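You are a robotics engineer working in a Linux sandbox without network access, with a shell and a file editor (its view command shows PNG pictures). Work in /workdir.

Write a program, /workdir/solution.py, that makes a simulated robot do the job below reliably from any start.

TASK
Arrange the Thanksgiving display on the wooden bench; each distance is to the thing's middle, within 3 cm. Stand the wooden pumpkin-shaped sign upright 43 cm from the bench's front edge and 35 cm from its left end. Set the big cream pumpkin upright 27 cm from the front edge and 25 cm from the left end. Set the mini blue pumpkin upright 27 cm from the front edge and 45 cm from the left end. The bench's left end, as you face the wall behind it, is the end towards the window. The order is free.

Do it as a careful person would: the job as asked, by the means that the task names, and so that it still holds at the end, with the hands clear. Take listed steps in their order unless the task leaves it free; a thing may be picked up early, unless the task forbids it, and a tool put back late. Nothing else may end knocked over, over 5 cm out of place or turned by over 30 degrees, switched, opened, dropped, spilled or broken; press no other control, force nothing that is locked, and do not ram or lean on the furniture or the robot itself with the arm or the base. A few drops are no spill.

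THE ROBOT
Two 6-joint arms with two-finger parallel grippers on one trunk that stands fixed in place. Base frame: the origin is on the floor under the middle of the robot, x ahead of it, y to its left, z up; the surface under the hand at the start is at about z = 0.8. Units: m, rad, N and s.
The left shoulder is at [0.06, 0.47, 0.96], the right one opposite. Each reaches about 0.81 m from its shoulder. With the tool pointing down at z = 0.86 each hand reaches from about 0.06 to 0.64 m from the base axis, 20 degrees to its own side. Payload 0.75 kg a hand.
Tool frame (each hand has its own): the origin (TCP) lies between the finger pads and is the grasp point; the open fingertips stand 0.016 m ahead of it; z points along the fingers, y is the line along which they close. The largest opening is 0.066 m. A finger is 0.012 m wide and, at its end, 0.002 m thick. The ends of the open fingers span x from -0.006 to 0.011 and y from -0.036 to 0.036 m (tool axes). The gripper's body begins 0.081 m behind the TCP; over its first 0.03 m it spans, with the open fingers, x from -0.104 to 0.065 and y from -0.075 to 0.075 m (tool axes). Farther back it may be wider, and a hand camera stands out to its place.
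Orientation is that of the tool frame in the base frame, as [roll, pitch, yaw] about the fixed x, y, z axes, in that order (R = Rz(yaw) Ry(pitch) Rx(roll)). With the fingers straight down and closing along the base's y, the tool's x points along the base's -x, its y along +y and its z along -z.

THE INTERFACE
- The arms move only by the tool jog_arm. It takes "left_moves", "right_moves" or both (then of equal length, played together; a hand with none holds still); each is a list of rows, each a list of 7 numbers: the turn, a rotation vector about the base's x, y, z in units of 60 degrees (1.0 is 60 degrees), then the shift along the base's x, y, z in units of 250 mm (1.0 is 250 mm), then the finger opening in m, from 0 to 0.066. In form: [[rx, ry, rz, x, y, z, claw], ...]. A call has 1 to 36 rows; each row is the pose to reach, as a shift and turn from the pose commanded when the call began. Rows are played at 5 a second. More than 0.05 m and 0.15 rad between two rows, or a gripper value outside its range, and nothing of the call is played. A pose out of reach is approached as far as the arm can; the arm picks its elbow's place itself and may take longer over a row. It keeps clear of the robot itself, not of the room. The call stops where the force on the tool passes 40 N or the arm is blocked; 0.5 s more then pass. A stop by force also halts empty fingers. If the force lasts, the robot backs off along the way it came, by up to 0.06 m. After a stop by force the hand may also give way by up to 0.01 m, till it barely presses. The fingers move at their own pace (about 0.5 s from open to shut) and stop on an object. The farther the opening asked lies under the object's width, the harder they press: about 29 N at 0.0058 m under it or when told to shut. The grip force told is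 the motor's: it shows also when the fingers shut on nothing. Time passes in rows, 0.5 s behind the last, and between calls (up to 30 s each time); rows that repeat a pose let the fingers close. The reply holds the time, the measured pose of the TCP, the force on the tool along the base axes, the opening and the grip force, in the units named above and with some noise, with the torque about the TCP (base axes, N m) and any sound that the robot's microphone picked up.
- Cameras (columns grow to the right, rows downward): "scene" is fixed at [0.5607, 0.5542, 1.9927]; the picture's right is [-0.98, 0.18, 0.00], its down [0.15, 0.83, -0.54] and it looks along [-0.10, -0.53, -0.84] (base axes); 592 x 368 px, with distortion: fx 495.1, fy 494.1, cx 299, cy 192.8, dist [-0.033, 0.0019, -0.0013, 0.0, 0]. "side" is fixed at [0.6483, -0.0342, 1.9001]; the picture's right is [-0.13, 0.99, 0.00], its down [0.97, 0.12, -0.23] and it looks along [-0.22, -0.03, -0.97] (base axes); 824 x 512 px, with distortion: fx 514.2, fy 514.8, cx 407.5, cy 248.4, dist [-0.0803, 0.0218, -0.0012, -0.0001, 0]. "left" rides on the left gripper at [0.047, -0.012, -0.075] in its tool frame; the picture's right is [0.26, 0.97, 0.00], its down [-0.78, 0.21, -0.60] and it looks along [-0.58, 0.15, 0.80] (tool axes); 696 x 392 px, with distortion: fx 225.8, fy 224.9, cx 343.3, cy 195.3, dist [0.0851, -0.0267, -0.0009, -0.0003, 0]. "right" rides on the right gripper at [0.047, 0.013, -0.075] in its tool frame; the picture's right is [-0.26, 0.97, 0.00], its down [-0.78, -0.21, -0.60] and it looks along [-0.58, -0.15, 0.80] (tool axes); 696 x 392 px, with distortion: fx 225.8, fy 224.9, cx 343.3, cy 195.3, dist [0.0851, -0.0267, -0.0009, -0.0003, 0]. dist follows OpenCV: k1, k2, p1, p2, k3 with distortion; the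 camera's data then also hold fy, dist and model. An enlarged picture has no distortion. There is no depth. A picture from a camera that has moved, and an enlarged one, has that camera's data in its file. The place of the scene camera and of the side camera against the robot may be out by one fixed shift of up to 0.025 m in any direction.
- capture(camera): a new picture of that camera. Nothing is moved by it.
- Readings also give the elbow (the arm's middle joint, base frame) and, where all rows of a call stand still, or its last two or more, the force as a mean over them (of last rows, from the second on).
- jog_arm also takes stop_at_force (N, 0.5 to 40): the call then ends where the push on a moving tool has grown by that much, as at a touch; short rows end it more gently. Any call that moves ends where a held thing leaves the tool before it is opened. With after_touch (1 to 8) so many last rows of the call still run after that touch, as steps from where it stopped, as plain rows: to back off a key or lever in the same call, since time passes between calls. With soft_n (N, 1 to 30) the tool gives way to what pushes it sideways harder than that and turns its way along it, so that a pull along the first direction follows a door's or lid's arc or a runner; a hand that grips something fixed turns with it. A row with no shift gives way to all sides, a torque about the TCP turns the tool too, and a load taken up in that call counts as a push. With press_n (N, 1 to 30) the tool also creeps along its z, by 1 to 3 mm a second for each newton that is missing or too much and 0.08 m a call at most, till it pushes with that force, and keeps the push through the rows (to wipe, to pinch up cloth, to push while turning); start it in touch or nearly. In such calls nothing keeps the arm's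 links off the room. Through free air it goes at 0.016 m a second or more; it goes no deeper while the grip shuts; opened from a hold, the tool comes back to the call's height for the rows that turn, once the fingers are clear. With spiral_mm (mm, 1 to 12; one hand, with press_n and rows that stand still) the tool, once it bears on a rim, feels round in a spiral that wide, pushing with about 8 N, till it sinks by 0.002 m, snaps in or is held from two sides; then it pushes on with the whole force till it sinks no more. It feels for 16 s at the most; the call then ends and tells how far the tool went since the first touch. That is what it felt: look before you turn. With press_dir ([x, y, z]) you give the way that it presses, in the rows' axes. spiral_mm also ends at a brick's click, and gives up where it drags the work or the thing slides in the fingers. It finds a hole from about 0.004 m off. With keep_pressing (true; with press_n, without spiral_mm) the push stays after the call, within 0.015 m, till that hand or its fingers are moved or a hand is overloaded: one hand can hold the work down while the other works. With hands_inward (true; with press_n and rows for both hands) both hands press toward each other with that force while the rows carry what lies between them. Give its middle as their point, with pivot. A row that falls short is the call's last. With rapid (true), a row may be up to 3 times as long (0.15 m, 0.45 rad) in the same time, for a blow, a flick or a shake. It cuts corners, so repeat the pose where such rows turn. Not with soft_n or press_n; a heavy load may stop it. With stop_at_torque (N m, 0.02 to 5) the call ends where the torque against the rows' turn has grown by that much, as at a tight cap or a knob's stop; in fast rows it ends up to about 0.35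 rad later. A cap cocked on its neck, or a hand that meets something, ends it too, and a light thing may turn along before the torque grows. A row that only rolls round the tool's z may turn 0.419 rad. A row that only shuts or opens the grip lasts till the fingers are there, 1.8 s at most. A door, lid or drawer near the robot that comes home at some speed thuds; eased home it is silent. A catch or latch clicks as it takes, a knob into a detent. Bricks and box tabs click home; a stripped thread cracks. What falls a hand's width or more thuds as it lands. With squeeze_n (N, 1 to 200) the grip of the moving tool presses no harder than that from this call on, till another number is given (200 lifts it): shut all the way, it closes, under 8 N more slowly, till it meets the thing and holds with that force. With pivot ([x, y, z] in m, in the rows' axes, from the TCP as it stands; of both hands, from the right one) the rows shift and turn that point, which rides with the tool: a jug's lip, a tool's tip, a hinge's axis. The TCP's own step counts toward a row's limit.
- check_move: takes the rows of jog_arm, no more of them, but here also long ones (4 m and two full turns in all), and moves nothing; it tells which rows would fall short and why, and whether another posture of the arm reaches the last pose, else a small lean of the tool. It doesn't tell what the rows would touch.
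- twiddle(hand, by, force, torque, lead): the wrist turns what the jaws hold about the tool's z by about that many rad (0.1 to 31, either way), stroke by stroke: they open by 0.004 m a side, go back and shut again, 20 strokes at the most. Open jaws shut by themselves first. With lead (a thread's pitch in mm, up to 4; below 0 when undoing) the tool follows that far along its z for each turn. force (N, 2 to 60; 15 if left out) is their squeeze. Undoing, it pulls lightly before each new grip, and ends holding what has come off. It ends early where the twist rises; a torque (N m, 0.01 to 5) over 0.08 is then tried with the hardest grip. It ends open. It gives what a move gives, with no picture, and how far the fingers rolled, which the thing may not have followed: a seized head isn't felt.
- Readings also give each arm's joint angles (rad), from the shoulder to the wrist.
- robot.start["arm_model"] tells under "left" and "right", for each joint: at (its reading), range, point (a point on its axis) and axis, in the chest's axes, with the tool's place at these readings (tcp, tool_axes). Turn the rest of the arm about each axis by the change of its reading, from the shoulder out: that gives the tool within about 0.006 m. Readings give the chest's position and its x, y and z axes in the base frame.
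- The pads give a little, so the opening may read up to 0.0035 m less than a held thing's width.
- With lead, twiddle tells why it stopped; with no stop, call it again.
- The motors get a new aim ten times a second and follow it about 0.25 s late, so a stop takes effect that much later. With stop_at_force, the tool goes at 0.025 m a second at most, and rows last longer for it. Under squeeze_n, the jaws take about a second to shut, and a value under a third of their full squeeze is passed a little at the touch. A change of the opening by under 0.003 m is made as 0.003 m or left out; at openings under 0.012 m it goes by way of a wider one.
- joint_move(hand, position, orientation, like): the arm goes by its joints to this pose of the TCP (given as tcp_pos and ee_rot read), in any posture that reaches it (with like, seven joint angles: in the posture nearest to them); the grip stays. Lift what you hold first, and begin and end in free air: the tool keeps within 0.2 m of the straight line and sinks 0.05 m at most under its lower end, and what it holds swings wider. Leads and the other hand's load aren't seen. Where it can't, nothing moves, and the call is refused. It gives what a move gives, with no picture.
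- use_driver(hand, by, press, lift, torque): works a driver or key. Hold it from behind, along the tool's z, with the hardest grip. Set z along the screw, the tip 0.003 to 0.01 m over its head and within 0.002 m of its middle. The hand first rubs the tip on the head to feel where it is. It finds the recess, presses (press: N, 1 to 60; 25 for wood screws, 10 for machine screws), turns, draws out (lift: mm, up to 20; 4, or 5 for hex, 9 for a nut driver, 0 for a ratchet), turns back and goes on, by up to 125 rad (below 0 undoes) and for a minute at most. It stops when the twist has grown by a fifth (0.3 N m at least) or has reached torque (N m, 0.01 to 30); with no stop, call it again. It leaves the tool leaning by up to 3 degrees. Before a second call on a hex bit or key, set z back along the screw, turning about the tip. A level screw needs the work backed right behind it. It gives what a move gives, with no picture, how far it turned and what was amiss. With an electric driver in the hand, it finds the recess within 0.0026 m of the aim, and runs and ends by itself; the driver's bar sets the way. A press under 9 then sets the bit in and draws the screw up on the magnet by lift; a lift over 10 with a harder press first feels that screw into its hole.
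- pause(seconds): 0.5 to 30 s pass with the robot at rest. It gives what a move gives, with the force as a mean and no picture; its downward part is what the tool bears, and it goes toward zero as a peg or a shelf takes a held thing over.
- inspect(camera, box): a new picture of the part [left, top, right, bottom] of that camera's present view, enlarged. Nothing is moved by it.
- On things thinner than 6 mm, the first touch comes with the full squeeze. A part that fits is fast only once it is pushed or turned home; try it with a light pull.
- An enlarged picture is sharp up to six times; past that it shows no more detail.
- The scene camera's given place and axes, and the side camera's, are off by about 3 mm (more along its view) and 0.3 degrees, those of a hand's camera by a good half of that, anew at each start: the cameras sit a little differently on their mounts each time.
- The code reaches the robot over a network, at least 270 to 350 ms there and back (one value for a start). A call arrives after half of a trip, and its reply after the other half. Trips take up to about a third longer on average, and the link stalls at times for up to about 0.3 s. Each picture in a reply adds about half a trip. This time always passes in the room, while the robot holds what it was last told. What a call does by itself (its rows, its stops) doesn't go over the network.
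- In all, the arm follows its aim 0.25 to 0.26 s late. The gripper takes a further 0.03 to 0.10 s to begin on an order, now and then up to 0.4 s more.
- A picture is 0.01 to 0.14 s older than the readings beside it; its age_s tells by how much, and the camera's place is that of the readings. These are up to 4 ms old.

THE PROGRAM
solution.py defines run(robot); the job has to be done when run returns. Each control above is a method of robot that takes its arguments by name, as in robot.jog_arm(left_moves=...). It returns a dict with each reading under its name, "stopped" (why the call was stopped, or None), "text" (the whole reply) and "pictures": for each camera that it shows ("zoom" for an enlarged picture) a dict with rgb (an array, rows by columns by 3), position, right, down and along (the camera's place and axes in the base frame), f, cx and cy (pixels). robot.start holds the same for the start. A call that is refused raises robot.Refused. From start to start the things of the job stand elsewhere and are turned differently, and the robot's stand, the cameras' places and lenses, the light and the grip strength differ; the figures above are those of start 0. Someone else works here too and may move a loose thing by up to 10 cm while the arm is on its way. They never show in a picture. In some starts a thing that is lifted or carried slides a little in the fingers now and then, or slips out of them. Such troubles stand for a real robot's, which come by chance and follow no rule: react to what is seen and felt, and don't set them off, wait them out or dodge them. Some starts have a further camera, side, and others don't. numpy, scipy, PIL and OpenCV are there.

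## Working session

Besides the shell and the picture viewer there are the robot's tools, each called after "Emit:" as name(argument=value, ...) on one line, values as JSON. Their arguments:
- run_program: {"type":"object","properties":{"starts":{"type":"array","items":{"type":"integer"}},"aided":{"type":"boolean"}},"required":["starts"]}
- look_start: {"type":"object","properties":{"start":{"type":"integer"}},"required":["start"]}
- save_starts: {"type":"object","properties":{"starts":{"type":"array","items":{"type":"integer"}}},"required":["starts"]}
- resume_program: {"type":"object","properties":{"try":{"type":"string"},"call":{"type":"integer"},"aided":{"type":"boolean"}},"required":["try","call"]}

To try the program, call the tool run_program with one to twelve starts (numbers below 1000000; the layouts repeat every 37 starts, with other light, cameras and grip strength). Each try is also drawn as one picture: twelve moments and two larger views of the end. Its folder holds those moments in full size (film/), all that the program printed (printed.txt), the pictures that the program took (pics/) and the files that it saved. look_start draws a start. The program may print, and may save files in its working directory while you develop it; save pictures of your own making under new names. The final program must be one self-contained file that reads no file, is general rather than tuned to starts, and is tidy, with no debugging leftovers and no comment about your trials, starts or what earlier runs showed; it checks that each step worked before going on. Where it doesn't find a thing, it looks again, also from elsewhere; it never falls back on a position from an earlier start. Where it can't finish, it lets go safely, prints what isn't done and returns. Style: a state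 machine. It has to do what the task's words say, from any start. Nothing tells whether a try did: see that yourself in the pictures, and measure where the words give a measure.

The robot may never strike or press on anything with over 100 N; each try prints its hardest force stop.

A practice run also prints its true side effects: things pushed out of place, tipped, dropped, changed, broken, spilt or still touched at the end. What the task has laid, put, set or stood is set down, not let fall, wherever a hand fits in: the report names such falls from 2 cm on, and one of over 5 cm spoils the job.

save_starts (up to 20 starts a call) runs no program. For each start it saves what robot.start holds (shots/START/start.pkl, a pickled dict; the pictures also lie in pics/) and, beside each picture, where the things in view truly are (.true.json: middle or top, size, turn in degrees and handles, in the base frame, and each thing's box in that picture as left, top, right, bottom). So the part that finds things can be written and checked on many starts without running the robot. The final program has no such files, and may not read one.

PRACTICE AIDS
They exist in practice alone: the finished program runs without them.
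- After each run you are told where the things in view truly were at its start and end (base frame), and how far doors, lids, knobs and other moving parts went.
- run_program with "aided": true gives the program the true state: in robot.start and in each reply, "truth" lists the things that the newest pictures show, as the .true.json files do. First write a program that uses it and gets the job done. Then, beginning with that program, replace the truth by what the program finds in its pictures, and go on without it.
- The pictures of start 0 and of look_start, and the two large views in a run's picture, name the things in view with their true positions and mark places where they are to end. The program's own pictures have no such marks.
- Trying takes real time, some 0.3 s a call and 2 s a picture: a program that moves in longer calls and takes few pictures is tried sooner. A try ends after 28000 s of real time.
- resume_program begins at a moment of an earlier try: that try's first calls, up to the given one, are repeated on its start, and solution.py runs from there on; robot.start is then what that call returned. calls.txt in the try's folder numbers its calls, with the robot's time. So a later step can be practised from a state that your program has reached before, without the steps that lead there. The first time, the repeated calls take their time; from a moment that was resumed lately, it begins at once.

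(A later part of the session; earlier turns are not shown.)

Emit:
run_program(starts=[9002,9005,9008,9011,9014,9017,9020,9023,9027,9029,9032,9035])

```text
start 9002: the program ran to its end; ended at 619 s after 382 calls; force stops 0; side effects: none; picture: runs/056_start9002/film.png
truly, at the start (base frame, m): wooden pumpkin sign middle [0.66, -0.34, 0.922], turned 0.0 degrees; decorating bench middle [0.666, -0.64, 0.4], turned 0.0 degrees; cream pumpkin middle [0.352, -0.163, 0.856], turned 15.0 degrees; mini pumpkin middle [0.384, -0.319, 0.83], turned 149.0 degrees
truly, at the end (base frame, m): wooden pumpkin sign middle [0.626, 0.02, 0.922], turned 9.0 degrees; decorating bench middle [0.666, -0.64, 0.4], turned 0.0 degrees; cream pumpkin middle [0.462, 0.124, 0.856], turned 7.0 degrees; mini pumpkin middle [0.467, -0.079, 0.83], turned 154.0 degrees
truly, parts that move: lantern door turns from 0 (shut) to 120 (open) degrees: 0 at the start, 0 to 0 on the way, 0 at the end

start 9005: the program ran to its end; ended at 419 s after 271 calls; force stops 0; side effects: none; picture: runs/056_start9005/film.png
truly, at the start (base frame, m): wooden pumpkin sign middle [0.587, -0.065, 0.922], turned 0.0 degrees; decorating bench middle [0.666, -0.59, 0.4], turned 0.0 degrees; cream pumpkin middle [0.359, 0.141, 0.856], turned 107.0 degrees; mini pumpkin middle [0.35, -0.075, 0.83], turned -5.0 degrees
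truly, at the end (base frame, m): wooden pumpkin sign middle [0.628, 0.069, 0.922], turned 9.0 degrees; decorating bench middle [0.666, -0.59, 0.4], turned 0.0 degrees; cream pumpkin middle [0.466, 0.173, 0.856], turned 89.0 degrees; mini pumpkin middle [0.467, -0.031, 0.83], turned -5.0 degrees
truly, parts that move: middle bench drawer slides from 0 (shut) to 360 (open) mm: 0 at the start, 0 to 0 on the way, 0 at the end

start 9008: the program ran to its end; ended at 442 s after 268 calls; force stops 0; side effects: none; picture: runs/056_start9008/film.png
truly, at the start (base frame, m): wooden pumpkin sign middle [0.604, -0.139, 0.922], turned 0.0 degrees; decorating bench middle [0.666, -0.64, 0.4], turned 0.0 degrees; cream pumpkin middle [0.357, 0.041, 0.856], turned -34.0 degrees; mini pumpkin middle [0.355, -0.096, 0.83], turned -21.0 degrees
truly, at the end (base frame, m): wooden pumpkin sign middle [0.63, 0.02, 0.922], turned 10.0 degrees; decorating bench middle [0.666, -0.64, 0.4], turned 0.0 degrees; cream pumpkin middle [0.465, 0.125, 0.856], turned -13.0 degrees; mini pumpkin middle [0.469, -0.085, 0.83], turned 9.0 degrees

start 9011: the program ran to its end; ended at 537 s after 349 calls; force stops 0; side effects: none; picture: runs/056_start9011/film.png
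truly, at the start (base frame, m): wooden pumpkin sign middle [0.576, -0.188, 0.922], turned 0.0 degrees; decorating bench middle [0.666, -0.64, 0.4], turned 0.0 degrees; cream pumpkin middle [0.298, -0.004, 0.856], turned 93.0 degrees; mini pumpkin middle [0.293, -0.19, 0.83], turned 65.0 degrees; tall foam gourd middle [0.35, -1.0, 0.869], turned 0.0 degrees
truly, at the end (base frame, m): wooden pumpkin sign middle [0.627, 0.021, 0.922], turned 12.0 degrees; decorating bench middle [0.666, -0.64, 0.4], turned 0.0 degrees; cream pumpkin middle [0.464, 0.121, 0.856], turned 77.0 degrees; mini pumpkin middle [0.466, -0.082, 0.83], turned 65.0 degrees

start 9014: the program ran to its end; ended at 564 s after 365 calls; force stops 0; side effects: none; picture: runs/056_start9014/film.png
truly, at the start (base frame, m): wooden pumpkin sign middle [0.612, -0.244, 0.922], turned 0.0 degrees; decorating bench middle [0.666, -0.64, 0.4], turned 0.0 degrees; cream pumpkin middle [0.352, -0.084, 0.856], turned -64.0 degrees; mini pumpkin middle [0.339, -0.231, 0.83], turned 151.0 degrees; tall foam gourd middle [0.35, -1.0, 0.869], turned 0.0 degrees
truly, at the end (base frame, m): wooden pumpkin sign middle [0.631, 0.019, 0.922], turned 15.0 degrees; decorating bench middle [0.666, -0.64, 0.4], turned 0.0 degrees; cream pumpkin middle [0.467, 0.124, 0.856], turned -4.0 degrees; mini pumpkin middle [0.47, -0.084, 0.83], turned 155.0 degrees
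truly, parts that move: left bench drawer slides from 0 (shut) to 360 (open) mm: 0 at the start, 0 to 0 on the way, 0 at the end

start 9017: the program ran to its end; ended at 610 s after 424 calls; force stops 0; side effects: none; picture: runs/056_start9017/film.png
truly, at the start (base frame, m): wooden pumpkin sign middle [0.578, -0.272, 0.922], turned 0.0 degrees; decorating bench middle [0.666, -0.64, 0.4], turned 0.0 degrees; cream pumpkin middle [0.371, -0.105, 0.856], turned -164.0 degrees; mini pumpkin middle [0.337, -0.259, 0.83], turned 14.0 degrees; tall foam gourd middle [0.35, -1.0, 0.869], turned 0.0 degrees; tall foam gourd middle [0.35, -1.151, 0.869], turned 0.0 degrees; fabric maple leaf middle [0.515, -1.063, 0.8], its own corners [[0.556, -1.049, 0.8], [0.478, -1.039, 0.8], [0.469, -1.083, 0.8], [0.554, -1.094, 0.8]], 100% lying open
truly, at the end (base frame, m): wooden pumpkin sign middle [0.631, 0.02, 0.922], turned 18.0 degrees; decorating bench middle [0.666, -0.64, 0.4], turned 0.0 degrees; cream pumpkin middle [0.464, 0.123, 0.856], turned -153.0 degrees; mini pumpkin middle [0.47, -0.083, 0.83], turned 21.0 degrees

start 9020: the program ran to its end; ended at 518 s after 318 calls; force stops 0; side effects: none; picture: runs/056_start9020/film.png
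truly, at the start (base frame, m): wooden pumpkin sign middle [0.541, -0.201, 0.922], turned 0.0 degrees; decorating bench middle [0.666, -0.64, 0.4], turned 0.0 degrees; cream pumpkin middle [0.271, -0.007, 0.856], turned 33.0 degrees; mini pumpkin middle [0.304, -0.166, 0.83], turned 106.0 degrees; tall foam gourd middle [0.35, -1.0, 0.869], turned 0.0 degrees; middle bench drawer middle [0.407, -0.64, 0.669], slid to 0.0 (shut 0.0, open 0.36); left bench drawer middle [0.407, -0.027, 0.669], slid to 0.0 (shut 0.0, open 0.36); tall foam gourd middle [0.35, -1.151, 0.869], turned 0.0 degrees; fabric maple leaf middle [0.515, -1.063, 0.8], its own corners [[0.556, -1.049, 0.8], [0.478, -1.039, 0.8], [0.469, -1.083, 0.8], [0.554, -1.094, 0.8]], 100% lying open
truly, at the end (base frame, m): wooden pumpkin sign middle [0.626, 0.017, 0.922], turned 11.0 degrees; decorating bench middle [0.666, -0.64, 0.4], turned 0.0 degrees; cream pumpkin middle [0.468, 0.127, 0.856], turned 36.0 degrees; mini pumpkin middle [0.468, -0.077, 0.83], turned 107.0 degrees
truly, parts that move: middle bench drawer slides from 0 (shut) to 360 (open) mm: 0 at the start, 0 to 0 on the way, 0 at the end; left bench drawer slides from 0 (shut) to 360 (open) mm: 0 at the start, 0 to 0 on the way, 0 at the end

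start 9023: the program ran to its end; ended at 436 s after 273 calls; force stops 0; side effects: none; picture: runs/056_start9023/film.png
truly, at the start (base frame, m): wooden pumpkin sign middle [0.603, -0.145, 0.922], turned 0.0 degrees; decorating bench middle [0.666, -0.54, 0.4], turned 0.0 degrees; cream pumpkin middle [0.353, 0.028, 0.856], turned -60.0 degrees; mini pumpkin middle [0.367, -0.154, 0.83], turned 163.0 degrees; tall foam gourd middle [0.35, -0.9, 0.869], turned 0.0 degrees; tall foam gourd middle [0.35, -1.051, 0.869], turned 0.0 degrees; fabric maple leaf middle [0.515, -0.963, 0.8], its own corners [[0.556, -0.949, 0.8], [0.478, -0.939, 0.8], [0.469, -0.983, 0.8], [0.554, -0.994, 0.8]], 100% lying open
truly, at the end (base frame, m): wooden pumpkin sign middle [0.626, 0.119, 0.922], turned 13.0 degrees; decorating bench middle [0.666, -0.54, 0.4], turned 0.0 degrees; cream pumpkin middle [0.464, 0.22, 0.856], turned -74.0 degrees; mini pumpkin middle [0.465, 0.022, 0.83], turned 139.0 degrees; tall foam gourd middle [0.35, -0.9, 0.869], turned 0.0 degrees

start 9027: the program ran to its end; ended at 547 s after 326 calls; force stops 0; side effects: none; picture: runs/056_start9027/film.png
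truly, at the start (base frame, m): wooden pumpkin sign middle [0.601, -0.184, 0.922], turned 0.0 degrees; decorating bench middle [0.666, -0.59, 0.4], turned 0.0 degrees; cream pumpkin middle [0.38, 0.008, 0.856], turned -126.0 degrees; mini pumpkin middle [0.345, -0.181, 0.83], turned -163.0 degrees; tall foam gourd middle [0.35, -0.95, 0.869], turned 0.0 degrees; left bench drawer middle [0.407, 0.023, 0.669], slid to 0.0 (shut 0.0, open 0.36); middle bench drawer middle [0.407, -0.59, 0.669], slid to 0.0 (shut 0.0, open 0.36); tall foam gourd middle [0.35, -1.101, 0.869], turned 0.0 degrees; fabric maple leaf middle [0.515, -1.013, 0.8], its own corners [[0.556, -0.999, 0.8], [0.478, -0.989, 0.8], [0.469, -1.033, 0.8], [0.554, -1.044, 0.8]], 100% lying open
truly, at the end (base frame, m): wooden pumpkin sign middle [0.625, 0.069, 0.922], turned 15.0 degrees; decorating bench middle [0.666, -0.59, 0.4], turned 0.0 degrees; cream pumpkin middle [0.465, 0.173, 0.856], turned -118.0 degrees; mini pumpkin middle [0.466, -0.03, 0.83], turned -142.0 degrees; middle bench drawer middle [0.407, -0.59, 0.669], slid to 0.0 (shut 0.0, open 0.36)
truly, parts that move: left bench drawer slides from 0 (shut) to 360 (open) mm: 0 at the start, 0 to 0 on the way, 0 at the end; middle bench drawer slides from 0 (shut) to 360 (open) mm: 0 at the start, 0 to 0 on the way, 0 at the end

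start 9029: the program ran to its end; ended at 462 s after 306 calls; force stops 0; side effects: none; picture: runs/056_start9029/film.png
truly, at the start (base frame, m): wooden pumpkin sign middle [0.637, -0.164, 0.922], turned 0.0 degrees; decorating bench middle [0.666, -0.54, 0.4], turned 0.0 degrees; cream pumpkin middle [0.321, 0.02, 0.856], turned -36.0 degrees; mini pumpkin middle [0.34, -0.174, 0.83], turned 137.0 degrees
truly, at the end (base frame, m): wooden pumpkin sign middle [0.628, 0.108, 0.922], turned 11.0 degrees; decorating bench middle [0.666, -0.54, 0.4], turned 0.0 degrees; cream pumpkin middle [0.463, 0.213, 0.856], turned -26.0 degrees; mini pumpkin middle [0.466, 0.014, 0.83], turned 112.0 degrees; tall foam gourd middle [0.35, -0.9, 0.869], turned 0.0 degrees
truly, parts that move: lantern door turns from 0 (shut) to 120 (open) degrees: 0 at the start, 0 to 0 on the way, 0 at the end

start 9032: the program ran to its end; ended at 481 s after 330 calls; force stops 0; side effects: none; picture: runs/056_start9032/film.png
truly, at the start (base frame, m): wooden pumpkin sign middle [0.645, -0.406, 0.922], turned 0.0 degrees; decorating bench middle [0.666, -0.69, 0.4], turned 0.0 degrees; cream pumpkin middle [0.306, -0.209, 0.856], turned -110.0 degrees; mini pumpkin middle [0.325, -0.414, 0.83], turned 42.0 degrees; left bench drawer middle [0.407, -0.077, 0.669], slid to 0.0 (shut 0.0, open 0.36)
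truly, at the end (base frame, m): wooden pumpkin sign middle [0.632, -0.032, 0.922], turned 65.0 degrees; decorating bench middle [0.666, -0.69, 0.4], turned 0.0 degrees; cream pumpkin middle [0.463, 0.075, 0.856], turned -150.0 degrees; mini pumpkin middle [0.47, -0.128, 0.83], turned 32.0 degrees
truly, parts that move: left bench drawer slides from 0 (shut) to 360 (open) mm: 0 at the start, 0 to 0 on the way, 0 at the end; lantern door turns from 0 (shut) to 120 (open) degrees: 0 at the start, 0 to 0 on the way, 0 at the end; middle bench drawer slides from 0 (shut) to 360 (open) mm: 0 at the start, 0 to 0 on the way, 0 at the end

start 9035: the program ran to its end; ended at 532 s after 346 calls; force stops 0; side effects: none; picture: runs/056_start9035/film.png
truly, at the start (base frame, m): wooden pumpkin sign middle [0.589, -0.39, 0.922], turned 0.0 degrees; decorating bench middle [0.666, -0.69, 0.4], turned 0.0 degrees; cream pumpkin middle [0.369, -0.18, 0.856], turned 27.0 degrees; mini pumpkin middle [0.346, -0.396, 0.83], turned 138.0 degrees; tall foam gourd middle [0.35, -1.05, 0.869], turned 0.0 degrees
truly, at the end (base frame, m): wooden pumpkin sign middle [0.633, -0.028, 0.922], turned 75.0 degrees; decorating bench middle [0.666, -0.69, 0.4], turned 0.0 degrees; cream pumpkin middle [0.468, 0.074, 0.856], turned 35.0 degrees; mini pumpkin middle [0.467, -0.133, 0.83], turned 129.0 degrees
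truly, parts that move: lantern door turns from 0 (shut) to 120 (open) degrees: 0 at the start, 0 to 0 on the way, 0 at the end
```

```bash
cd /workdir; head -8 runs/055_start9004/calls.txt | cut -c1-300; ls runs/055_start9004; cat runs/055_start9004/printed.txt | head; for d in runs/054* runs/055* runs/056*; do echo "$d: calls=$(wc -l < $d/calls.txt) printed=$(wc -c < $d/printed.txt)"; done; cat runs/05[456]*/calls.txt | grep -i -E "stop|left the|slip|thud" | cut -c1-220 | sed 's/[0-9.]\+/N/g' | sort | uniq -c | sort -rn | head -20
```

```text
1 0.3 s capture
2 0.8 s capture
3 4.8 s jog_arm
4 6.7 s jog_arm
5 10.3 s jog_arm
6 10.6 s capture
7 15.4 s jog_arm
8 15.8 s capture
calls.txt
film
film.png
pics
printed.txt
solution.py
runs/054_start9000: calls=291 printed=0
runs/054_start9003: calls=346 printed=0
runs/054_start9006: calls=266 printed=0
runs/054_start9009: calls=328 printed=0
runs/054_start9012: calls=369 printed=0
runs/054_start9015: calls=297 printed=0
runs/054_start9018: calls=297 printed=0
runs/054_start9021: calls=299 printed=0
runs/054_start9024: calls=312 printed=0
runs/054_start9026: calls=213 printed=0
runs/054_start9030: calls=303 printed=0
runs/054_start9033: calls=289 printed=0
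runs/055_start9001: calls=324 printed=0
runs/055_start9004: calls=402 printed=0
runs/055_start9007: calls=302 printed=0
runs/055_start9010: calls=286 printed=0
runs/055_start9013: calls=276 printed=0
runs/055_start9016: calls=181 printed=0
runs/055_start9019: calls=274 printed=0
runs/055_start9022: calls=401 printed=0
runs/055_start9025: calls=426 printed=0
runs/055_start9028: calls=319 printed=0
runs/055_start9031: calls=305 printed=0
runs/055_start9034: calls=357 printed=0
runs/056_start9002: calls=382 printed=0
runs/056_start9005: calls=271 printed=0
runs/056_start9008: calls=268 printed=0
runs/056_start9011: calls=349 printed=0
runs/056_start9014: calls=365 printed=0
runs/056_start9017: calls=424 printed=0
runs/056_start9020: calls=318 printed=0
runs/056_start9023: calls=273 printed=0
runs/056_start9027: calls=326 printed=0
runs/056_start9029: calls=306 printed=0
runs/056_start9032: calls=330 printed=0
runs/056_start9035: calls=346 printed=0
```

View /workdir/runs/056_start9035/film.png

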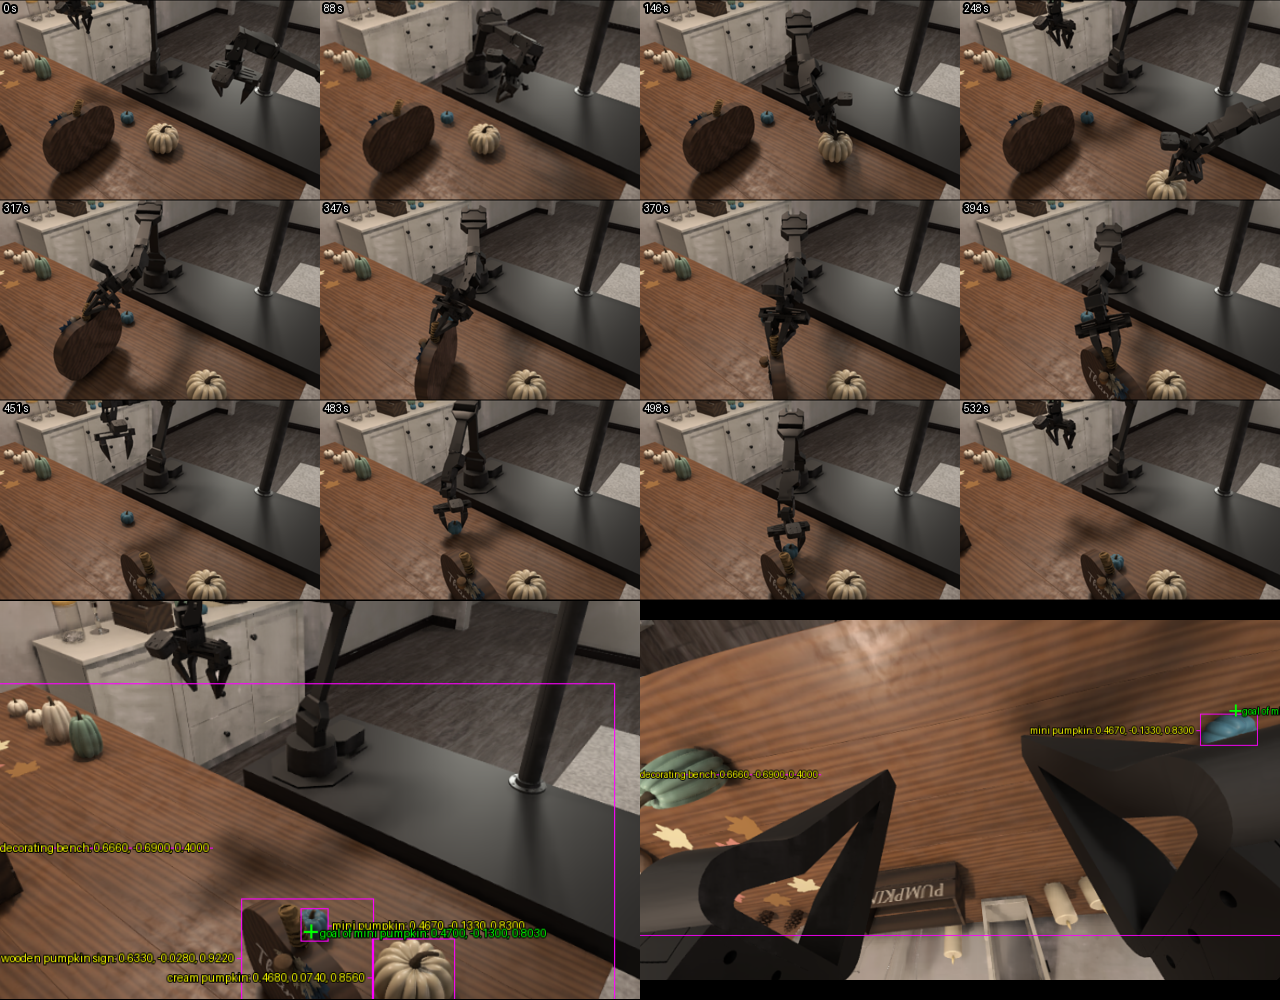

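```bash
cd /workdir && grep -n "^def \|^class \|^    def " solution.py | sed -n 1,200p
```

```text
30:def unit(v):
34:def wrap(angle):
38:def ramp(value, low, high):
42:def turned(vector):
46:def aimed(azimuth, dip):
54:def grid(*axes):
59:class Pose:
65:    def standing(x, y, yaw):
70:    def pointing(place, azimuth, pitch):
75:    def __getitem__(self, index):
78:    def __matmul__(self, other):
81:    def inverse(self):
85:    def outer(self, points):
88:    def inner(self, points):
91:    def shifted(self, shift):
94:    def backed(self, distance):
97:    def upright(self):
101:    def towards(self, other, count):
108:    def yaw(self):
112:    def tilt(self):
116:def tube(nodes):
126:def respaced(nodes, first, count):
132:def distance_to_balls(points, balls):
136:def rounded_box(a, b, radius):
146:class Grips:
155:class Pumpkin:
162:    def __init__(self, ring, lobe, half, stem, colour, mass):
176:    def body_grips(self):
181:    def stem_grips(self):
189:    def body_distance(self, points):
194:    def distance(self, points):
197:    def headings(self, last):
201:    def contours(self, view, pose, reach):
211:class Sign:
226:    def __init__(self):
233:    def stem_grips(self):
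245:    def body_distance(self, points):
249:    def distance(self, points):
252:    def headings(self, last):
256:    def ornament(self, view, pose):
260:    def contours(self, view, pose, reach):
286:class Thing:
296:    def miss(self):
300:    def at_goal(self, yaw):
307:class Link:
310:    def __init__(self, robot):
314:    def jog(self, side, rows):
322:    def picture(self, camera):
325:    def enlargement(self, camera, box):
339:def hand_balls(opening):
346:class Arm:
357:    def __init__(self, link, side):
367:    def tool(self):
373:    def opening(self):
377:    def friction(self):
380:    def wrist(self, tool):
383:    def span(self, tool):
386:    def joints(self, tool):
397:    def elbow(self, joints):
400:    def tool_at(self, joints):
405:    def strain(self, tool):
415:    def balls(self, tool, opening=OPEN):
423:    def jog(self, rows):
431:    def reach(self, tool):
434:    def follow(self, path, speed):
457:    def line(self, goal, speed):
460:    def join(self, path, speed):
467:    def retreat(self, goal, speed):
471:    def settle(self, goal, speed):
480:    def swing(self, goal):
487:    def above(self, tool):
495:    def sink(self, depth):
506:    def grip(self, claw, seconds=0.8):
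518:class Unknown:
521:    def __init__(self, pose, shift, turn, pivot=None):
528:    def standing(pose, shift=0.1, turn=30):
531:    def shared_with(self, pose, pivot):
538:    def surprise(self):
542:    def pose(self):
547:def camera_pose(picture):
552:class View:
555:    def __init__(self, picture, mount):
567:    def camera(self):
570:    def pixels(self, local):
578:    def project(self, points):
581:    def scale(self, points):
585:    def sample(self, image, pixels):
589:    def shows(self, pixels):
592:    def hide_arm(self, arm):
599:    def hide_fingers(self, camera, opening):
610:    def wood_colour(self):
615:    def develop(self, wood):
634:    def blob_scores(self, channel, centres, radius):
650:class Outline:
658:    def errors(self):
663:    def support(self):
668:def contour(view, pose, cloud, count):
684:def flanks(view, pose, nodes, count):
694:def unhidden(view, points, blockers, margin):
705:def find_edges(view, body, points, outward, channel, reach):
725:def adjust(outlines, unknowns):
757:def trace(views, shape, body, reach, blockers=()):
768:def support(outlines):
774:def fit(views, shape, body, blockers=(), mounts=(), reaches=(0.012, 0.006, 0.003)):
782:def marked_at(shape, mark, yaw):
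787:def agree(first, second, distance):
791:def curl_scores(view, shape, pose, blockers):
807:def blobs(view, shape, centres, count):
817:def colouring(views, shape, pose):
823:def sight(views, thing, blockers=()):
827:    def tried(guess, leeway=0.1, reaches=(0.012, 0.006, 0.003), bonus=0.0):
843:class Edge:
846:    def __init__(self, along, inward, length, lowest, highest):
851:    def contours(self, view, pose, reach):
859:    def sight(self, view):
878:class Fingertips:
882:    def __init__(self, opening):
886:    def contours(self, view, pose, reach):
894:class Eyes:
897:    def __init__(self, link, arms, things):
911:    def developed(self, camera, view):
917:    def fixed_view(self, camera, picture):
924:    def fixed_views(self):
928:    def enlarged_views(self, thing):
938:    def hand_view(self, arm, hand=None):
947:    def calibrate(self, arm):
957:    def blockers(self, thing):
961:    def survey(self, hand_views):
984:    def look(self):
989:    def locate(self, things):
1000:    def look_from(self, arm):
1014:    def curl(self, thing, views):
1019:    def study(self, thing):
1035:class Guide:
1042:    def __init__(self, eyes, arm, thing, grip):
1050:    def tool(self):
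1054:    def tool(self, true):
1058:    def load(self):
1062:    def height(self):
1066:    def aim(self, pose):
1071:    def likely_shifts(self, view):
1078:    def look_ahead(self):
1103:    def curls_otherwise(self):
1107:    def look_at_load(self):
1126:    def find_load(self):
1152:class Plan:
1161:    def run(self):
1166:def travel(first, second):
1171:def crowding(clearance, roomy):
1176:class Planner:
1183:    def __init__(self, arms, bench, thing, things):
1193:    def setbacks(self, arm):
1199:    def drawing_in(self, first, second):
1204:    def hauling(self, first, last):
1208:    def thing_clearance(self, poses, obstacles):
1216:    def hand_clearance(self, arm, tools):
1223:    def grip_costs(self, arm, pose):
1237:    def route(self, arm, grip, end):
1262:    def plan(self, aside):
1306:class Job:
1316:    def __init__(self, robot):
1325:    def run(self):
1332:    def holding(self):
1336:    def lookouts(self, arm):
1344:    def load_secure(self):
1347:    def touches_down(self):
1351:    def steer(self, pose, within):
1364:    def survey(self):
1380:    def inspect(self):
1385:    def search(self):
1397:    def choose(self):
1411:    def approach(self):
1420:    def align(self):
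1431:    def take(self):
1443:    def lift(self):
1450:    def carry(self):
1471:    def level(self):
1484:    def set_down(self):
1502:    def get_clear(self):
1515:    def release(self):
1521:    def withdraw(self):
1525:    def rise(self):
1529:    def park(self):
1533:    def stuck(self):
1538:    def finish(self):
1550:def run(robot):
```

```bash
cd /workdir && sed -n 1150,1551p solution.py
```

```text
@dataclass
class Plan:
    """One arm takes a thing with one grip and carries it along a route."""
    thing: Thing
    arm: Arm
    grip: Pose
    route: Pose
    done: bool = False

    @property
    def run(self):
        """The travel from the route's start to each of its poses."""
        return np.r_[0, np.cumsum(travel(self.route[:-1], self.route[1:]))]


def travel(first, second):
    """How far apart standing poses are, with a turn counted as the way of a point 0.1 m out."""
    return np.linalg.norm(second.place - first.place, axis=-1) + 0.1 * np.abs(wrap(second.yaw - first.yaw))


def crowding(clearance, roomy):
    """Cost of passing close to something."""
    return np.where(clearance > 0.004, 4 * ramp(-clearance, -roomy, 0) ** 3, np.inf)


class Planner:
    """Chooses the arm, the grip, the heading and the route that keep most room to spare."""
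    RELAY_COST = 3.0
    MAX_STOPS = 4
    # Places (x, y) where a thing may be set down in between, with the turn that it is given.
    STOPS = grid(np.arange(0.34, 0.63, 0.055), np.arange(-0.15, 0.16, 0.05), np.radians([-50, -25, 0, 15, 30, 50]))

    def __init__(self, arms, bench, thing, things):
        self.arms, self.bench, self.thing, self.shape = arms, bench, thing, thing.shape
        self.others = [(t.shape, t.pose) for t in things if t is not thing and t.pose is not None]
        self.reserved = [(t.shape, t.at_goal(bench.yaw)) for t in things
                         if t is not thing and isinstance(t.shape, Pumpkin)]
        self.heaviness = ramp(self.shape.mass, 0.3, 0.5)
        grips = self.shape.grips
        own = (self.shape.distance(grips.tools.outer(GRIPPER[:, :3])) - GRIPPER[:, 3]).min(-1)
        self.grips, self.own_costs = grips.tools, grips.costs + crowding(own - 0.006, 0.015)

    def setbacks(self, arm):
        """Cost of each grip for being like one with which this arm did not get through."""
        angles = [Rotation.from_matrix(self.grips.axes @ plan.grip.axes.T).magnitude()
                  for plan in self.thing.plans if plan.arm is arm and not plan.done]
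        return sum(0.5 + np.exp(-(angle / 0.25) ** 2) for angle in angles)

    def drawing_in(self, first, second):
        """Cost of shortening a long arm's span under a heavy load: its friction then reads as a collision."""
        shortening = np.maximum(first, 0.49) - np.maximum(second, 0.49)
        return 250 * self.heaviness * np.maximum(shortening, 0)

    def hauling(self, first, last):
        """The same for a whole carry, in which the lift and the levelling also draw the arm in a little."""
        return self.drawing_in(first, last) + 4 * self.heaviness * ramp(first, 0.52, 0.55)

    def thing_clearance(self, poses, obstacles):
        clearance = np.ones(poses.place.shape[:-1])
        for shape, pose in obstacles:
            mine = shape.distance(pose.inner(poses.outer(self.shape.skin)))
            theirs = self.shape.distance(poses.inverse().outer(pose.outer(shape.skin)))
            clearance = np.minimum(clearance, np.minimum(mine.min(-1), theirs.min(-1)))
        return clearance

    def hand_clearance(self, arm, tools):
        centres, radii = arm.balls(tools, self.shape.grips.wide)
        clearance = np.ones(tools.place.shape[:-1])
        for shape, pose in self.others:
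            clearance = np.minimum(clearance, (shape.distance(pose.inner(centres)) - radii).min(-1))
        return clearance

    def grip_costs(self, arm, pose):
        """The cost of going in to and out of every grip, with the thing standing at this pose."""
        tools = pose @ self.grips
        costs = arm.strain(tools) + self.own_costs + self.setbacks(arm) / 2
        fine = np.isfinite(costs)
        tools = tools[fine]
        near = tools.backed(STAND_OFF)
        high = arm.above(near)
        way = [tools, tools.backed(STAND_OFF / 2), near]
        way += [near.shifted(k * (high.place - near.place)) for k in (0.33, 0.67, 1)]
        costs[fine] += 0.3 * np.max([arm.strain(step) for step in way], axis=0)
        costs[fine] += crowding(np.min([self.hand_clearance(arm, step) for step in way], axis=0), 0.05)
        return costs

    def route(self, arm, grip, end):
        """The best curve from where the thing stands to the end pose, and what it costs."""
        start = self.thing.pose
        share, angle, size = grid([0.1, 0.5, 0.9], np.radians(np.arange(0, 360, 45)), [0, 0.08, 0.16, 0.3]).T
        bends = start.place + share[:, None] * (end.place - start.place) + size[:, None] * aimed(angle, 0.0)[..., 0]

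        def curve(bend, count):
            t = np.linspace(0, 1, count)[:, None]
            place = (1 - t) ** 2 * start.place + 2 * t * (1 - t) * bend[..., None, :] + t ** 2 * end.place
            return Pose.standing(place[..., 0], place[..., 1], start.yaw + t[:, 0] * wrap(end.yaw - start.yaw))

        curves = curve(bends, 24)
        tools = curves @ grip
        clearance = np.minimum(self.thing_clearance(curves, self.others), self.hand_clearance(arm, tools))
        clearance += np.maximum(0.008 - clearance[:, :1], 0)
        depth = self.bench.inner(curves.place)[..., 0]
        costs = arm.strain(tools) + 3 * crowding(clearance, 0.06)
        costs += 100 * np.maximum(np.minimum(depth[:, :1], 0.12) - depth, 0)
        costs += 100 * np.maximum(depth - np.maximum(depth[:, :1], 0.46), 0)
        costs[np.abs(np.diff(arm.joints(tools), axis=1)).max((1, 2)) > 0.4] = np.inf
        costs = costs.mean(1) + 5 * np.linalg.norm(np.diff(curves.place, axis=1), axis=-1).sum(1)
        spans = arm.span(tools)
        costs += self.drawing_in(spans[:, :-1], spans[:, 1:]).sum(1) - self.drawing_in(spans[:, 0], spans[:, -1])
        return curve(bends[np.argmin(costs)], 1000), costs.min()

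    def plan(self, aside):
        """The cheapest way to the goal, directly or by way of a stop, or else just aside; or None."""
        start = self.thing.pose
        goals = self.thing.at_goal(start.yaw + np.radians(np.arange(-180, 180, 5)))
        x, y, turn = self.STOPS[np.hypot(*(self.STOPS[:, :2] - start.place[:2]).T) > 0.05].T
        stops = Pose.standing(x, y, start.yaw + turn)
        ends = Pose(np.vstack([goals.place, stops.place]), np.vstack([goals.axes, stops.axes]))
        final = np.arange(len(ends.place)) < len(goals.place)
        turns = 0.6 * wrap(ends.yaw[:, None] - np.r_[start.yaw, goals.yaw]) ** 2

        # These tables run over arms, end poses and grips.
        room = crowding(self.thing_clearance(ends, self.others), 0.05) * 2
        room[final] += 2 * crowding(self.thing_clearance(goals, self.reserved), 0.05)
        at_end = np.array([[self.grip_costs(arm, end) for end in ends] for arm in self.arms]) + room[:, None]
        at_start = np.array([[self.grip_costs(arm, start)] for arm in self.arms])
        spans = np.array([arm.span(ends[:, None] @ self.grips[None]) for arm in self.arms])
        first_spans = np.array([arm.span(start @ self.grips) for arm in self.arms])[:, None]
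        costs = at_start + at_end + turns[:, :1] + self.hauling(first_spans, spans)
        carries = sum(plan.done for plan in self.thing.plans)
        for stop in np.flatnonzero(~final):
            if carries >= self.MAX_STOPS:
                costs[:, stop] = np.inf
            elif aside:
                costs[:, stop] += crowding(self.thing_clearance(ends[stop], self.reserved), 0.1)
            else:
                onward = at_end[:, stop, None] + at_end[:, final] + turns[stop, 1:, None]
                onward += self.hauling(spans[:, stop, None], spans[:, final])
                costs[:, stop] += self.RELAY_COST * (1 + carries) + onward.min()

        best, lowest = None, np.inf
        for flat in np.argsort(costs, axis=None)[:200:4]:
            side, end, index = np.unravel_index(flat, costs.shape)
            if costs[side, end, index] + 0.5 >= lowest:
                break
            grip = self.grips[index]
            route, cost = self.route(self.arms[side], grip, ends[end])
            if costs[side, end, index] + cost < lowest:
                best = Plan(self.thing, self.arms[side], grip, route)
                lowest = costs[side, end, index] + cost
        return best


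# ----------------------------------------------------------------------- state machine

class Job:
    """Each state does one step, checks it, and returns the next state."""
    GOOD_ENOUGH = 0.017  # a thing measured farther than this from its place is moved again
    LIFT = 0.014  # things are carried so low that a slip does no harm
    LEAN = np.radians(2.5)
    MAX_TRIES = 12
    # Places (x, y) with azimuth and pitch from which the left hand's camera overlooks the bench.
    LOOKOUTS = [((0.24, 0.2), -15, 90), ((0.33, 0.16), -75, 90), ((0.32, 0.13), -15, 90), ((0.36, 0.15), -25, 72),
                ((0.46, 0.26), -15, 85)]

    def __init__(self, robot):
        self.link = Link(robot)
        self.arms = [Arm(self.link, side) for side in ("left", "right")]
        self.things = [Thing(name, SHAPES[name]) for name in PLACES]
        self.eyes = Eyes(self.link, self.arms, self.things)
        self.plan = self.guide = None
        self.legs = 0  # legs of the route that may still be tried
        self.opening = OPEN  # of the fingers, as they took hold

    def run(self):
        state = self.survey
        while state:
            state = state()

    # Steps that several states share.

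    def holding(self):
        low, high = self.plan.thing.shape.grips.held
        return low < self.plan.arm.opening < high

    def lookouts(self, arm):
        """Brings the hand to one lookout after the other."""
        arm.grip(OPEN, 0.4)
        for (x, y), azimuth, pitch in self.LOOKOUTS:
            place = np.array([x, y * arm.outward, CLEAR_HEIGHT + 0.02])
            if arm.swing(Pose.pointing(place, azimuth * arm.outward, pitch)):
                yield

    def load_secure(self):
        return abs(self.plan.arm.opening - self.opening) < 0.0025 and self.guide.look_at_load()

    def touches_down(self):
        self.guide.look_at_load()
        return self.guide.height < self.guide.shape.height_doubt

    def steer(self, pose, within):
        """Brings the held thing upright to the pose, going by the cameras; false if the hold is lost."""
        for _ in range(4):
            now = self.guide.load
            if np.linalg.norm(now.place - pose.place) < within and now.tilt < self.LEAN:
                break
            self.plan.arm.line(self.guide.aim(pose), 0.04)
            if not self.load_secure():
                return False
        return True

    # The states.

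    def survey(self):
        """Finds the bench's edges, and from them where each thing belongs."""
        self.arms[1].swing(self.arms[1].rest)
        views = []
        for arm in self.arms:
            views += [self.eyes.hand_view(arm) for _ in self.lookouts(arm)]
            arm.swing(arm.rest)
            if self.eyes.survey(views):
                break
        if self.eyes.bench is None:
            return self.finish
        for thing in self.things:
            from_front, from_left = PLACES[thing.name]
            thing.goal = self.eyes.bench.outer(np.array([[from_front, -from_left, 0.0]]))[0]
        return self.inspect

    def inspect(self):
        """Measures all things with both hands out of the way."""
        self.eyes.look()
        return self.choose if all(thing.seen for thing in self.things) else self.search

    def search(self):
        """Looks with the hands' cameras for what the fixed ones do not show."""
        for arm in self.arms:
            if not all(thing.seen for thing in self.things):
                for _ in self.lookouts(arm):
                    self.eyes.look_from(arm)
                    if all(thing.seen for thing in self.things):
                        break
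                arm.swing(arm.rest)
        fallen = self.plan and not self.plan.thing.seen  # then it may lie anywhere in the way
        return self.finish if fallen else self.choose

    def choose(self):
        """Plans the next move; if the things block each other, one is moved aside."""
        due = [thing for thing in self.things
               if thing.seen and thing.miss > self.GOOD_ENOUGH and len(thing.plans) < self.MAX_TRIES]
        for aside in (False, True):
            for thing in due:
                if not (aside and thing.miss < TOLERANCE):
                    self.eyes.study(thing)
                    self.plan = Planner(self.arms, self.eyes.bench, thing, self.things).plan(aside)
                    if self.plan:
                        thing.plans.append(self.plan)
                        return self.approach
        return self.finish

    def approach(self):
        """Comes down in front of the grip, and turns back if anything was moved meanwhile."""
        arm, thing = self.plan.arm, self.plan.thing
        near = (thing.pose @ self.plan.grip).backed(STAND_OFF)
        arm.grip(thing.shape.grips.wide, 0.4)
        if not arm.swing(arm.above(near)) or self.eyes.look():
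            return self.park
        return self.align if arm.line(near, 0.1) and not self.eyes.look() else self.rise

    def align(self):
        """Closes in on the grip under the hand camera's guidance."""
        arm, thing = self.plan.arm, self.plan.thing
        guide = self.guide = Guide(self.eyes, arm, thing, self.plan.grip)
        if not guide.look_ahead() or guide.curls_otherwise():
            return self.rise
        for back in (0.05, 0.025):
            if not arm.line(guide.aim(thing.pose).backed(back), 0.06) or not guide.look_ahead():
                return self.withdraw
        return self.take if arm.settle(guide.aim(thing.pose), 0.04) else self.withdraw

    def take(self):
        arm, thing, guide = self.plan.arm, self.plan.thing, self.guide
        if not guide.look_ahead():
            return self.withdraw
        if np.linalg.norm(guide.aim(thing.pose).place - arm.tool.place) > 0.003:
            arm.settle(guide.aim(thing.pose), 0.03)
        guide.grip = guide.taken = thing.pose.inverse() @ guide.tool
        thing.curl_votes.clear()
        arm.grip(thing.shape.grips.tight, 1.2)
        self.opening = arm.opening
        return self.lift if self.holding() else self.release

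    def lift(self):
        arm = self.plan.arm
        arm.load = self.plan.thing.shape.mass
        arm.line(arm.tool.shifted(self.LIFT * UP), 0.03)
        self.legs = self.plan.run[-1] // self.plan.thing.shape.leg + 6
        return self.carry if self.load_secure() else self.level

    def carry(self):
        """Follows the next leg of the route, as long as the load is secure and its neighbours stay put."""
        plan, guide = self.plan, self.guide
        others = [thing for thing in self.things if thing is not plan.thing]
        route = plan.route.shifted(self.LIFT * UP)
        here = np.argmin(travel(route, guide.load))
        self.legs -= 1
        if self.legs < 0 or not self.steer(route[here], 0.008) or self.eyes.locate(others):
            return self.level
        left = plan.run[-1] - plan.run[here]
        if left > 0.005:
            legs = np.ceil(left / guide.shape.leg)
            leg = route[here:np.searchsorted(plan.run, plan.run[here] + left / legs) + 1]
            arrived = plan.arm.join(guide.aim(leg), 0.05) and legs == 1
            if not self.load_secure():
                return self.level
            if not arrived:
                return self.carry
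        plan.done = self.steer(route[-1].shifted(-0.004 * UP), 0.006)
        return self.set_down if plan.done else self.level

    def level(self):
        """After a carry was cut short, brings the load upright over its foot, or it would topple when let go."""
        for _ in range(5):
            if not self.holding():
                return self.get_clear
            self.guide.find_load()
            load = self.guide.load
            if load.tilt < self.LEAN:
                break
            height = np.clip(self.guide.height, 0.002, self.LIFT)
            self.plan.arm.line(self.guide.aim(load.upright().shifted(height * UP)), 0.03)
        return self.set_down

    def set_down(self):
        """Lowers the load until the hand falls short of its aim, which shows that the bench bears it."""
        arm = self.plan.arm
        reach, short, total = arm.reach(arm.tool), 0.0, 0.0
        borne = 0.005 + arm.LOAD_SAG * arm.load * reach ** 2
        most = 0.1 * reach ** 2  # the arm gives this much when it presses with some 15 N
        arm.sink(arm.friction[1] * reach)
        for _ in range(16):
            if not self.holding():
                return self.get_clear
            if total > most or short > borne and self.touches_down():
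                break
            lag = arm.sink(0.006)
            short, total = lag + short * (lag > 0.003), total + lag
        arm.sink(-short)
        arm.load = 0.0
        return self.release

    def get_clear(self):
        """The load has left the fingers but may lean on one: they ease it upright, and rise before they open."""
        arm, guide = self.plan.arm, self.guide
        arm.load, arm.sag = 0.0, min(arm.sag, arm.SAG)
        for _ in range(3):
            guide.find_load()
            if guide.load.tilt < self.LEAN:
                break
            arm.line(arm.tool.shifted((guide.aim(guide.load.upright()).place - arm.tool.place) * [1, 1, 0]), 0.02)
        arm.grip(min(arm.opening + 0.012, OPEN))
        arm.retreat(arm.tool.shifted(0.03 * UP), 0.03)
        return self.release

    def release(self):
        thing = self.plan.thing
        thing.pose = self.guide.load.upright()
        self.plan.arm.grip(thing.shape.grips.wide, 1.6)
        return self.withdraw

    def withdraw(self):
        arm = self.plan.arm
        return self.rise if arm.retreat(arm.tool.backed(STAND_OFF).shifted(0.01 * UP), 0.06) else self.stuck

    def rise(self):
        arm = self.plan.arm
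        return self.park if arm.retreat(arm.above(arm.tool), 0.12) else self.stuck

    def park(self):
        self.plan.arm.swing(self.plan.arm.rest)
        return self.inspect

    def stuck(self):
        """The open hand cannot get away; forcing it would only knock things over."""
        print(f"Not done: the {self.plan.arm.side} hand is blocked near the {self.plan.thing.name}.")
        return self.finish

    def finish(self):
        """Tells what is not done."""
        if self.eyes.bench is None:
            print("Not done: the bench's edges were not found, so nothing was moved.")
            return
        for thing in self.things:
            if not thing.seen:
                print(f"Not done: the {thing.name} was not found standing upright.")
            elif thing.miss > TOLERANCE:
                print(f"Not done: the {thing.name} stands {100 * thing.miss:.0f} cm from its place.")


def run(robot):
    Job(robot).run()
```

View /workdir/runs/056_start9032/film.png

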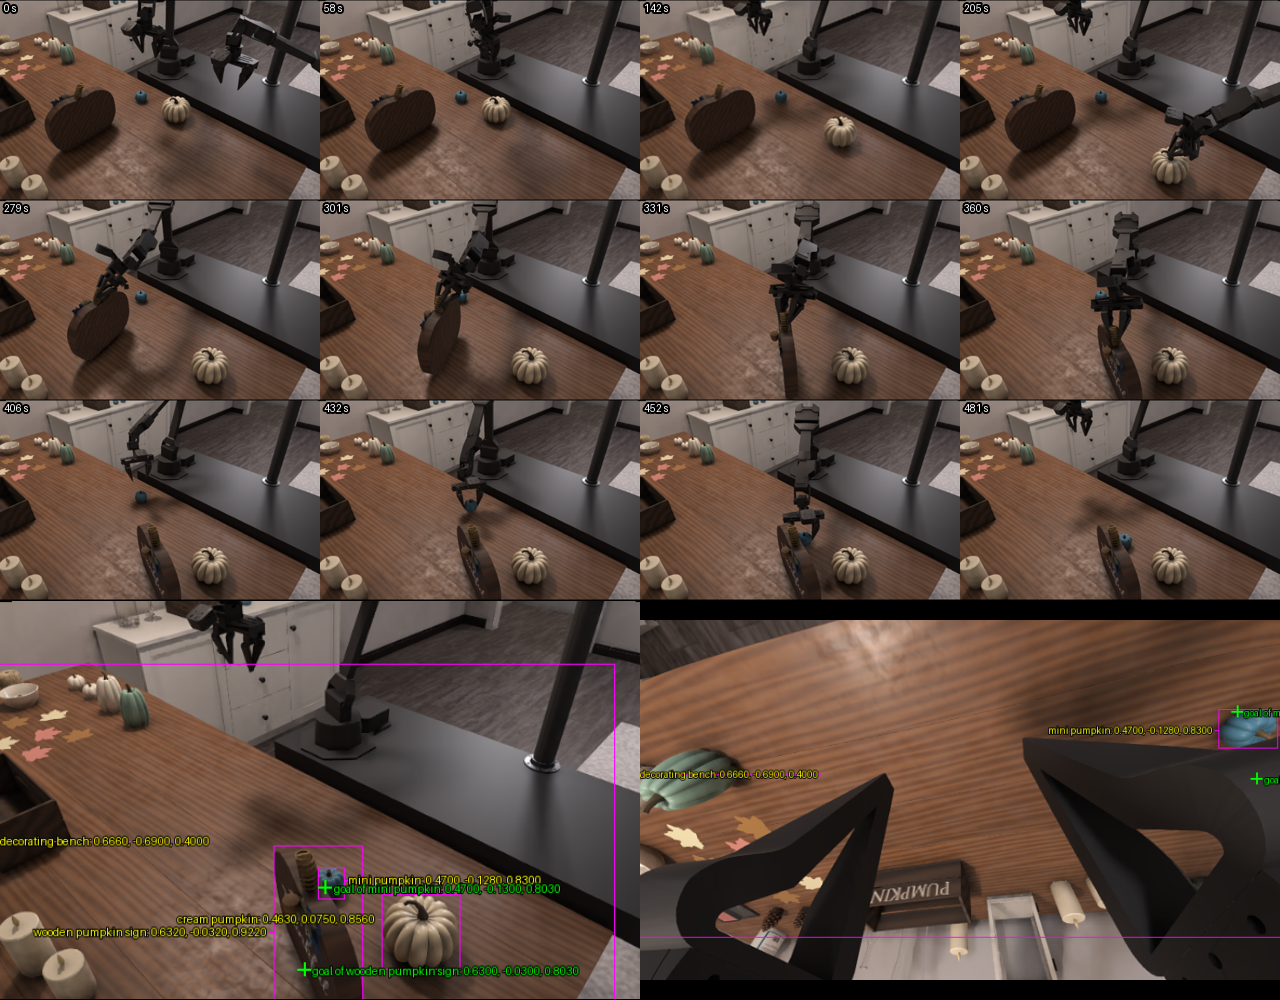

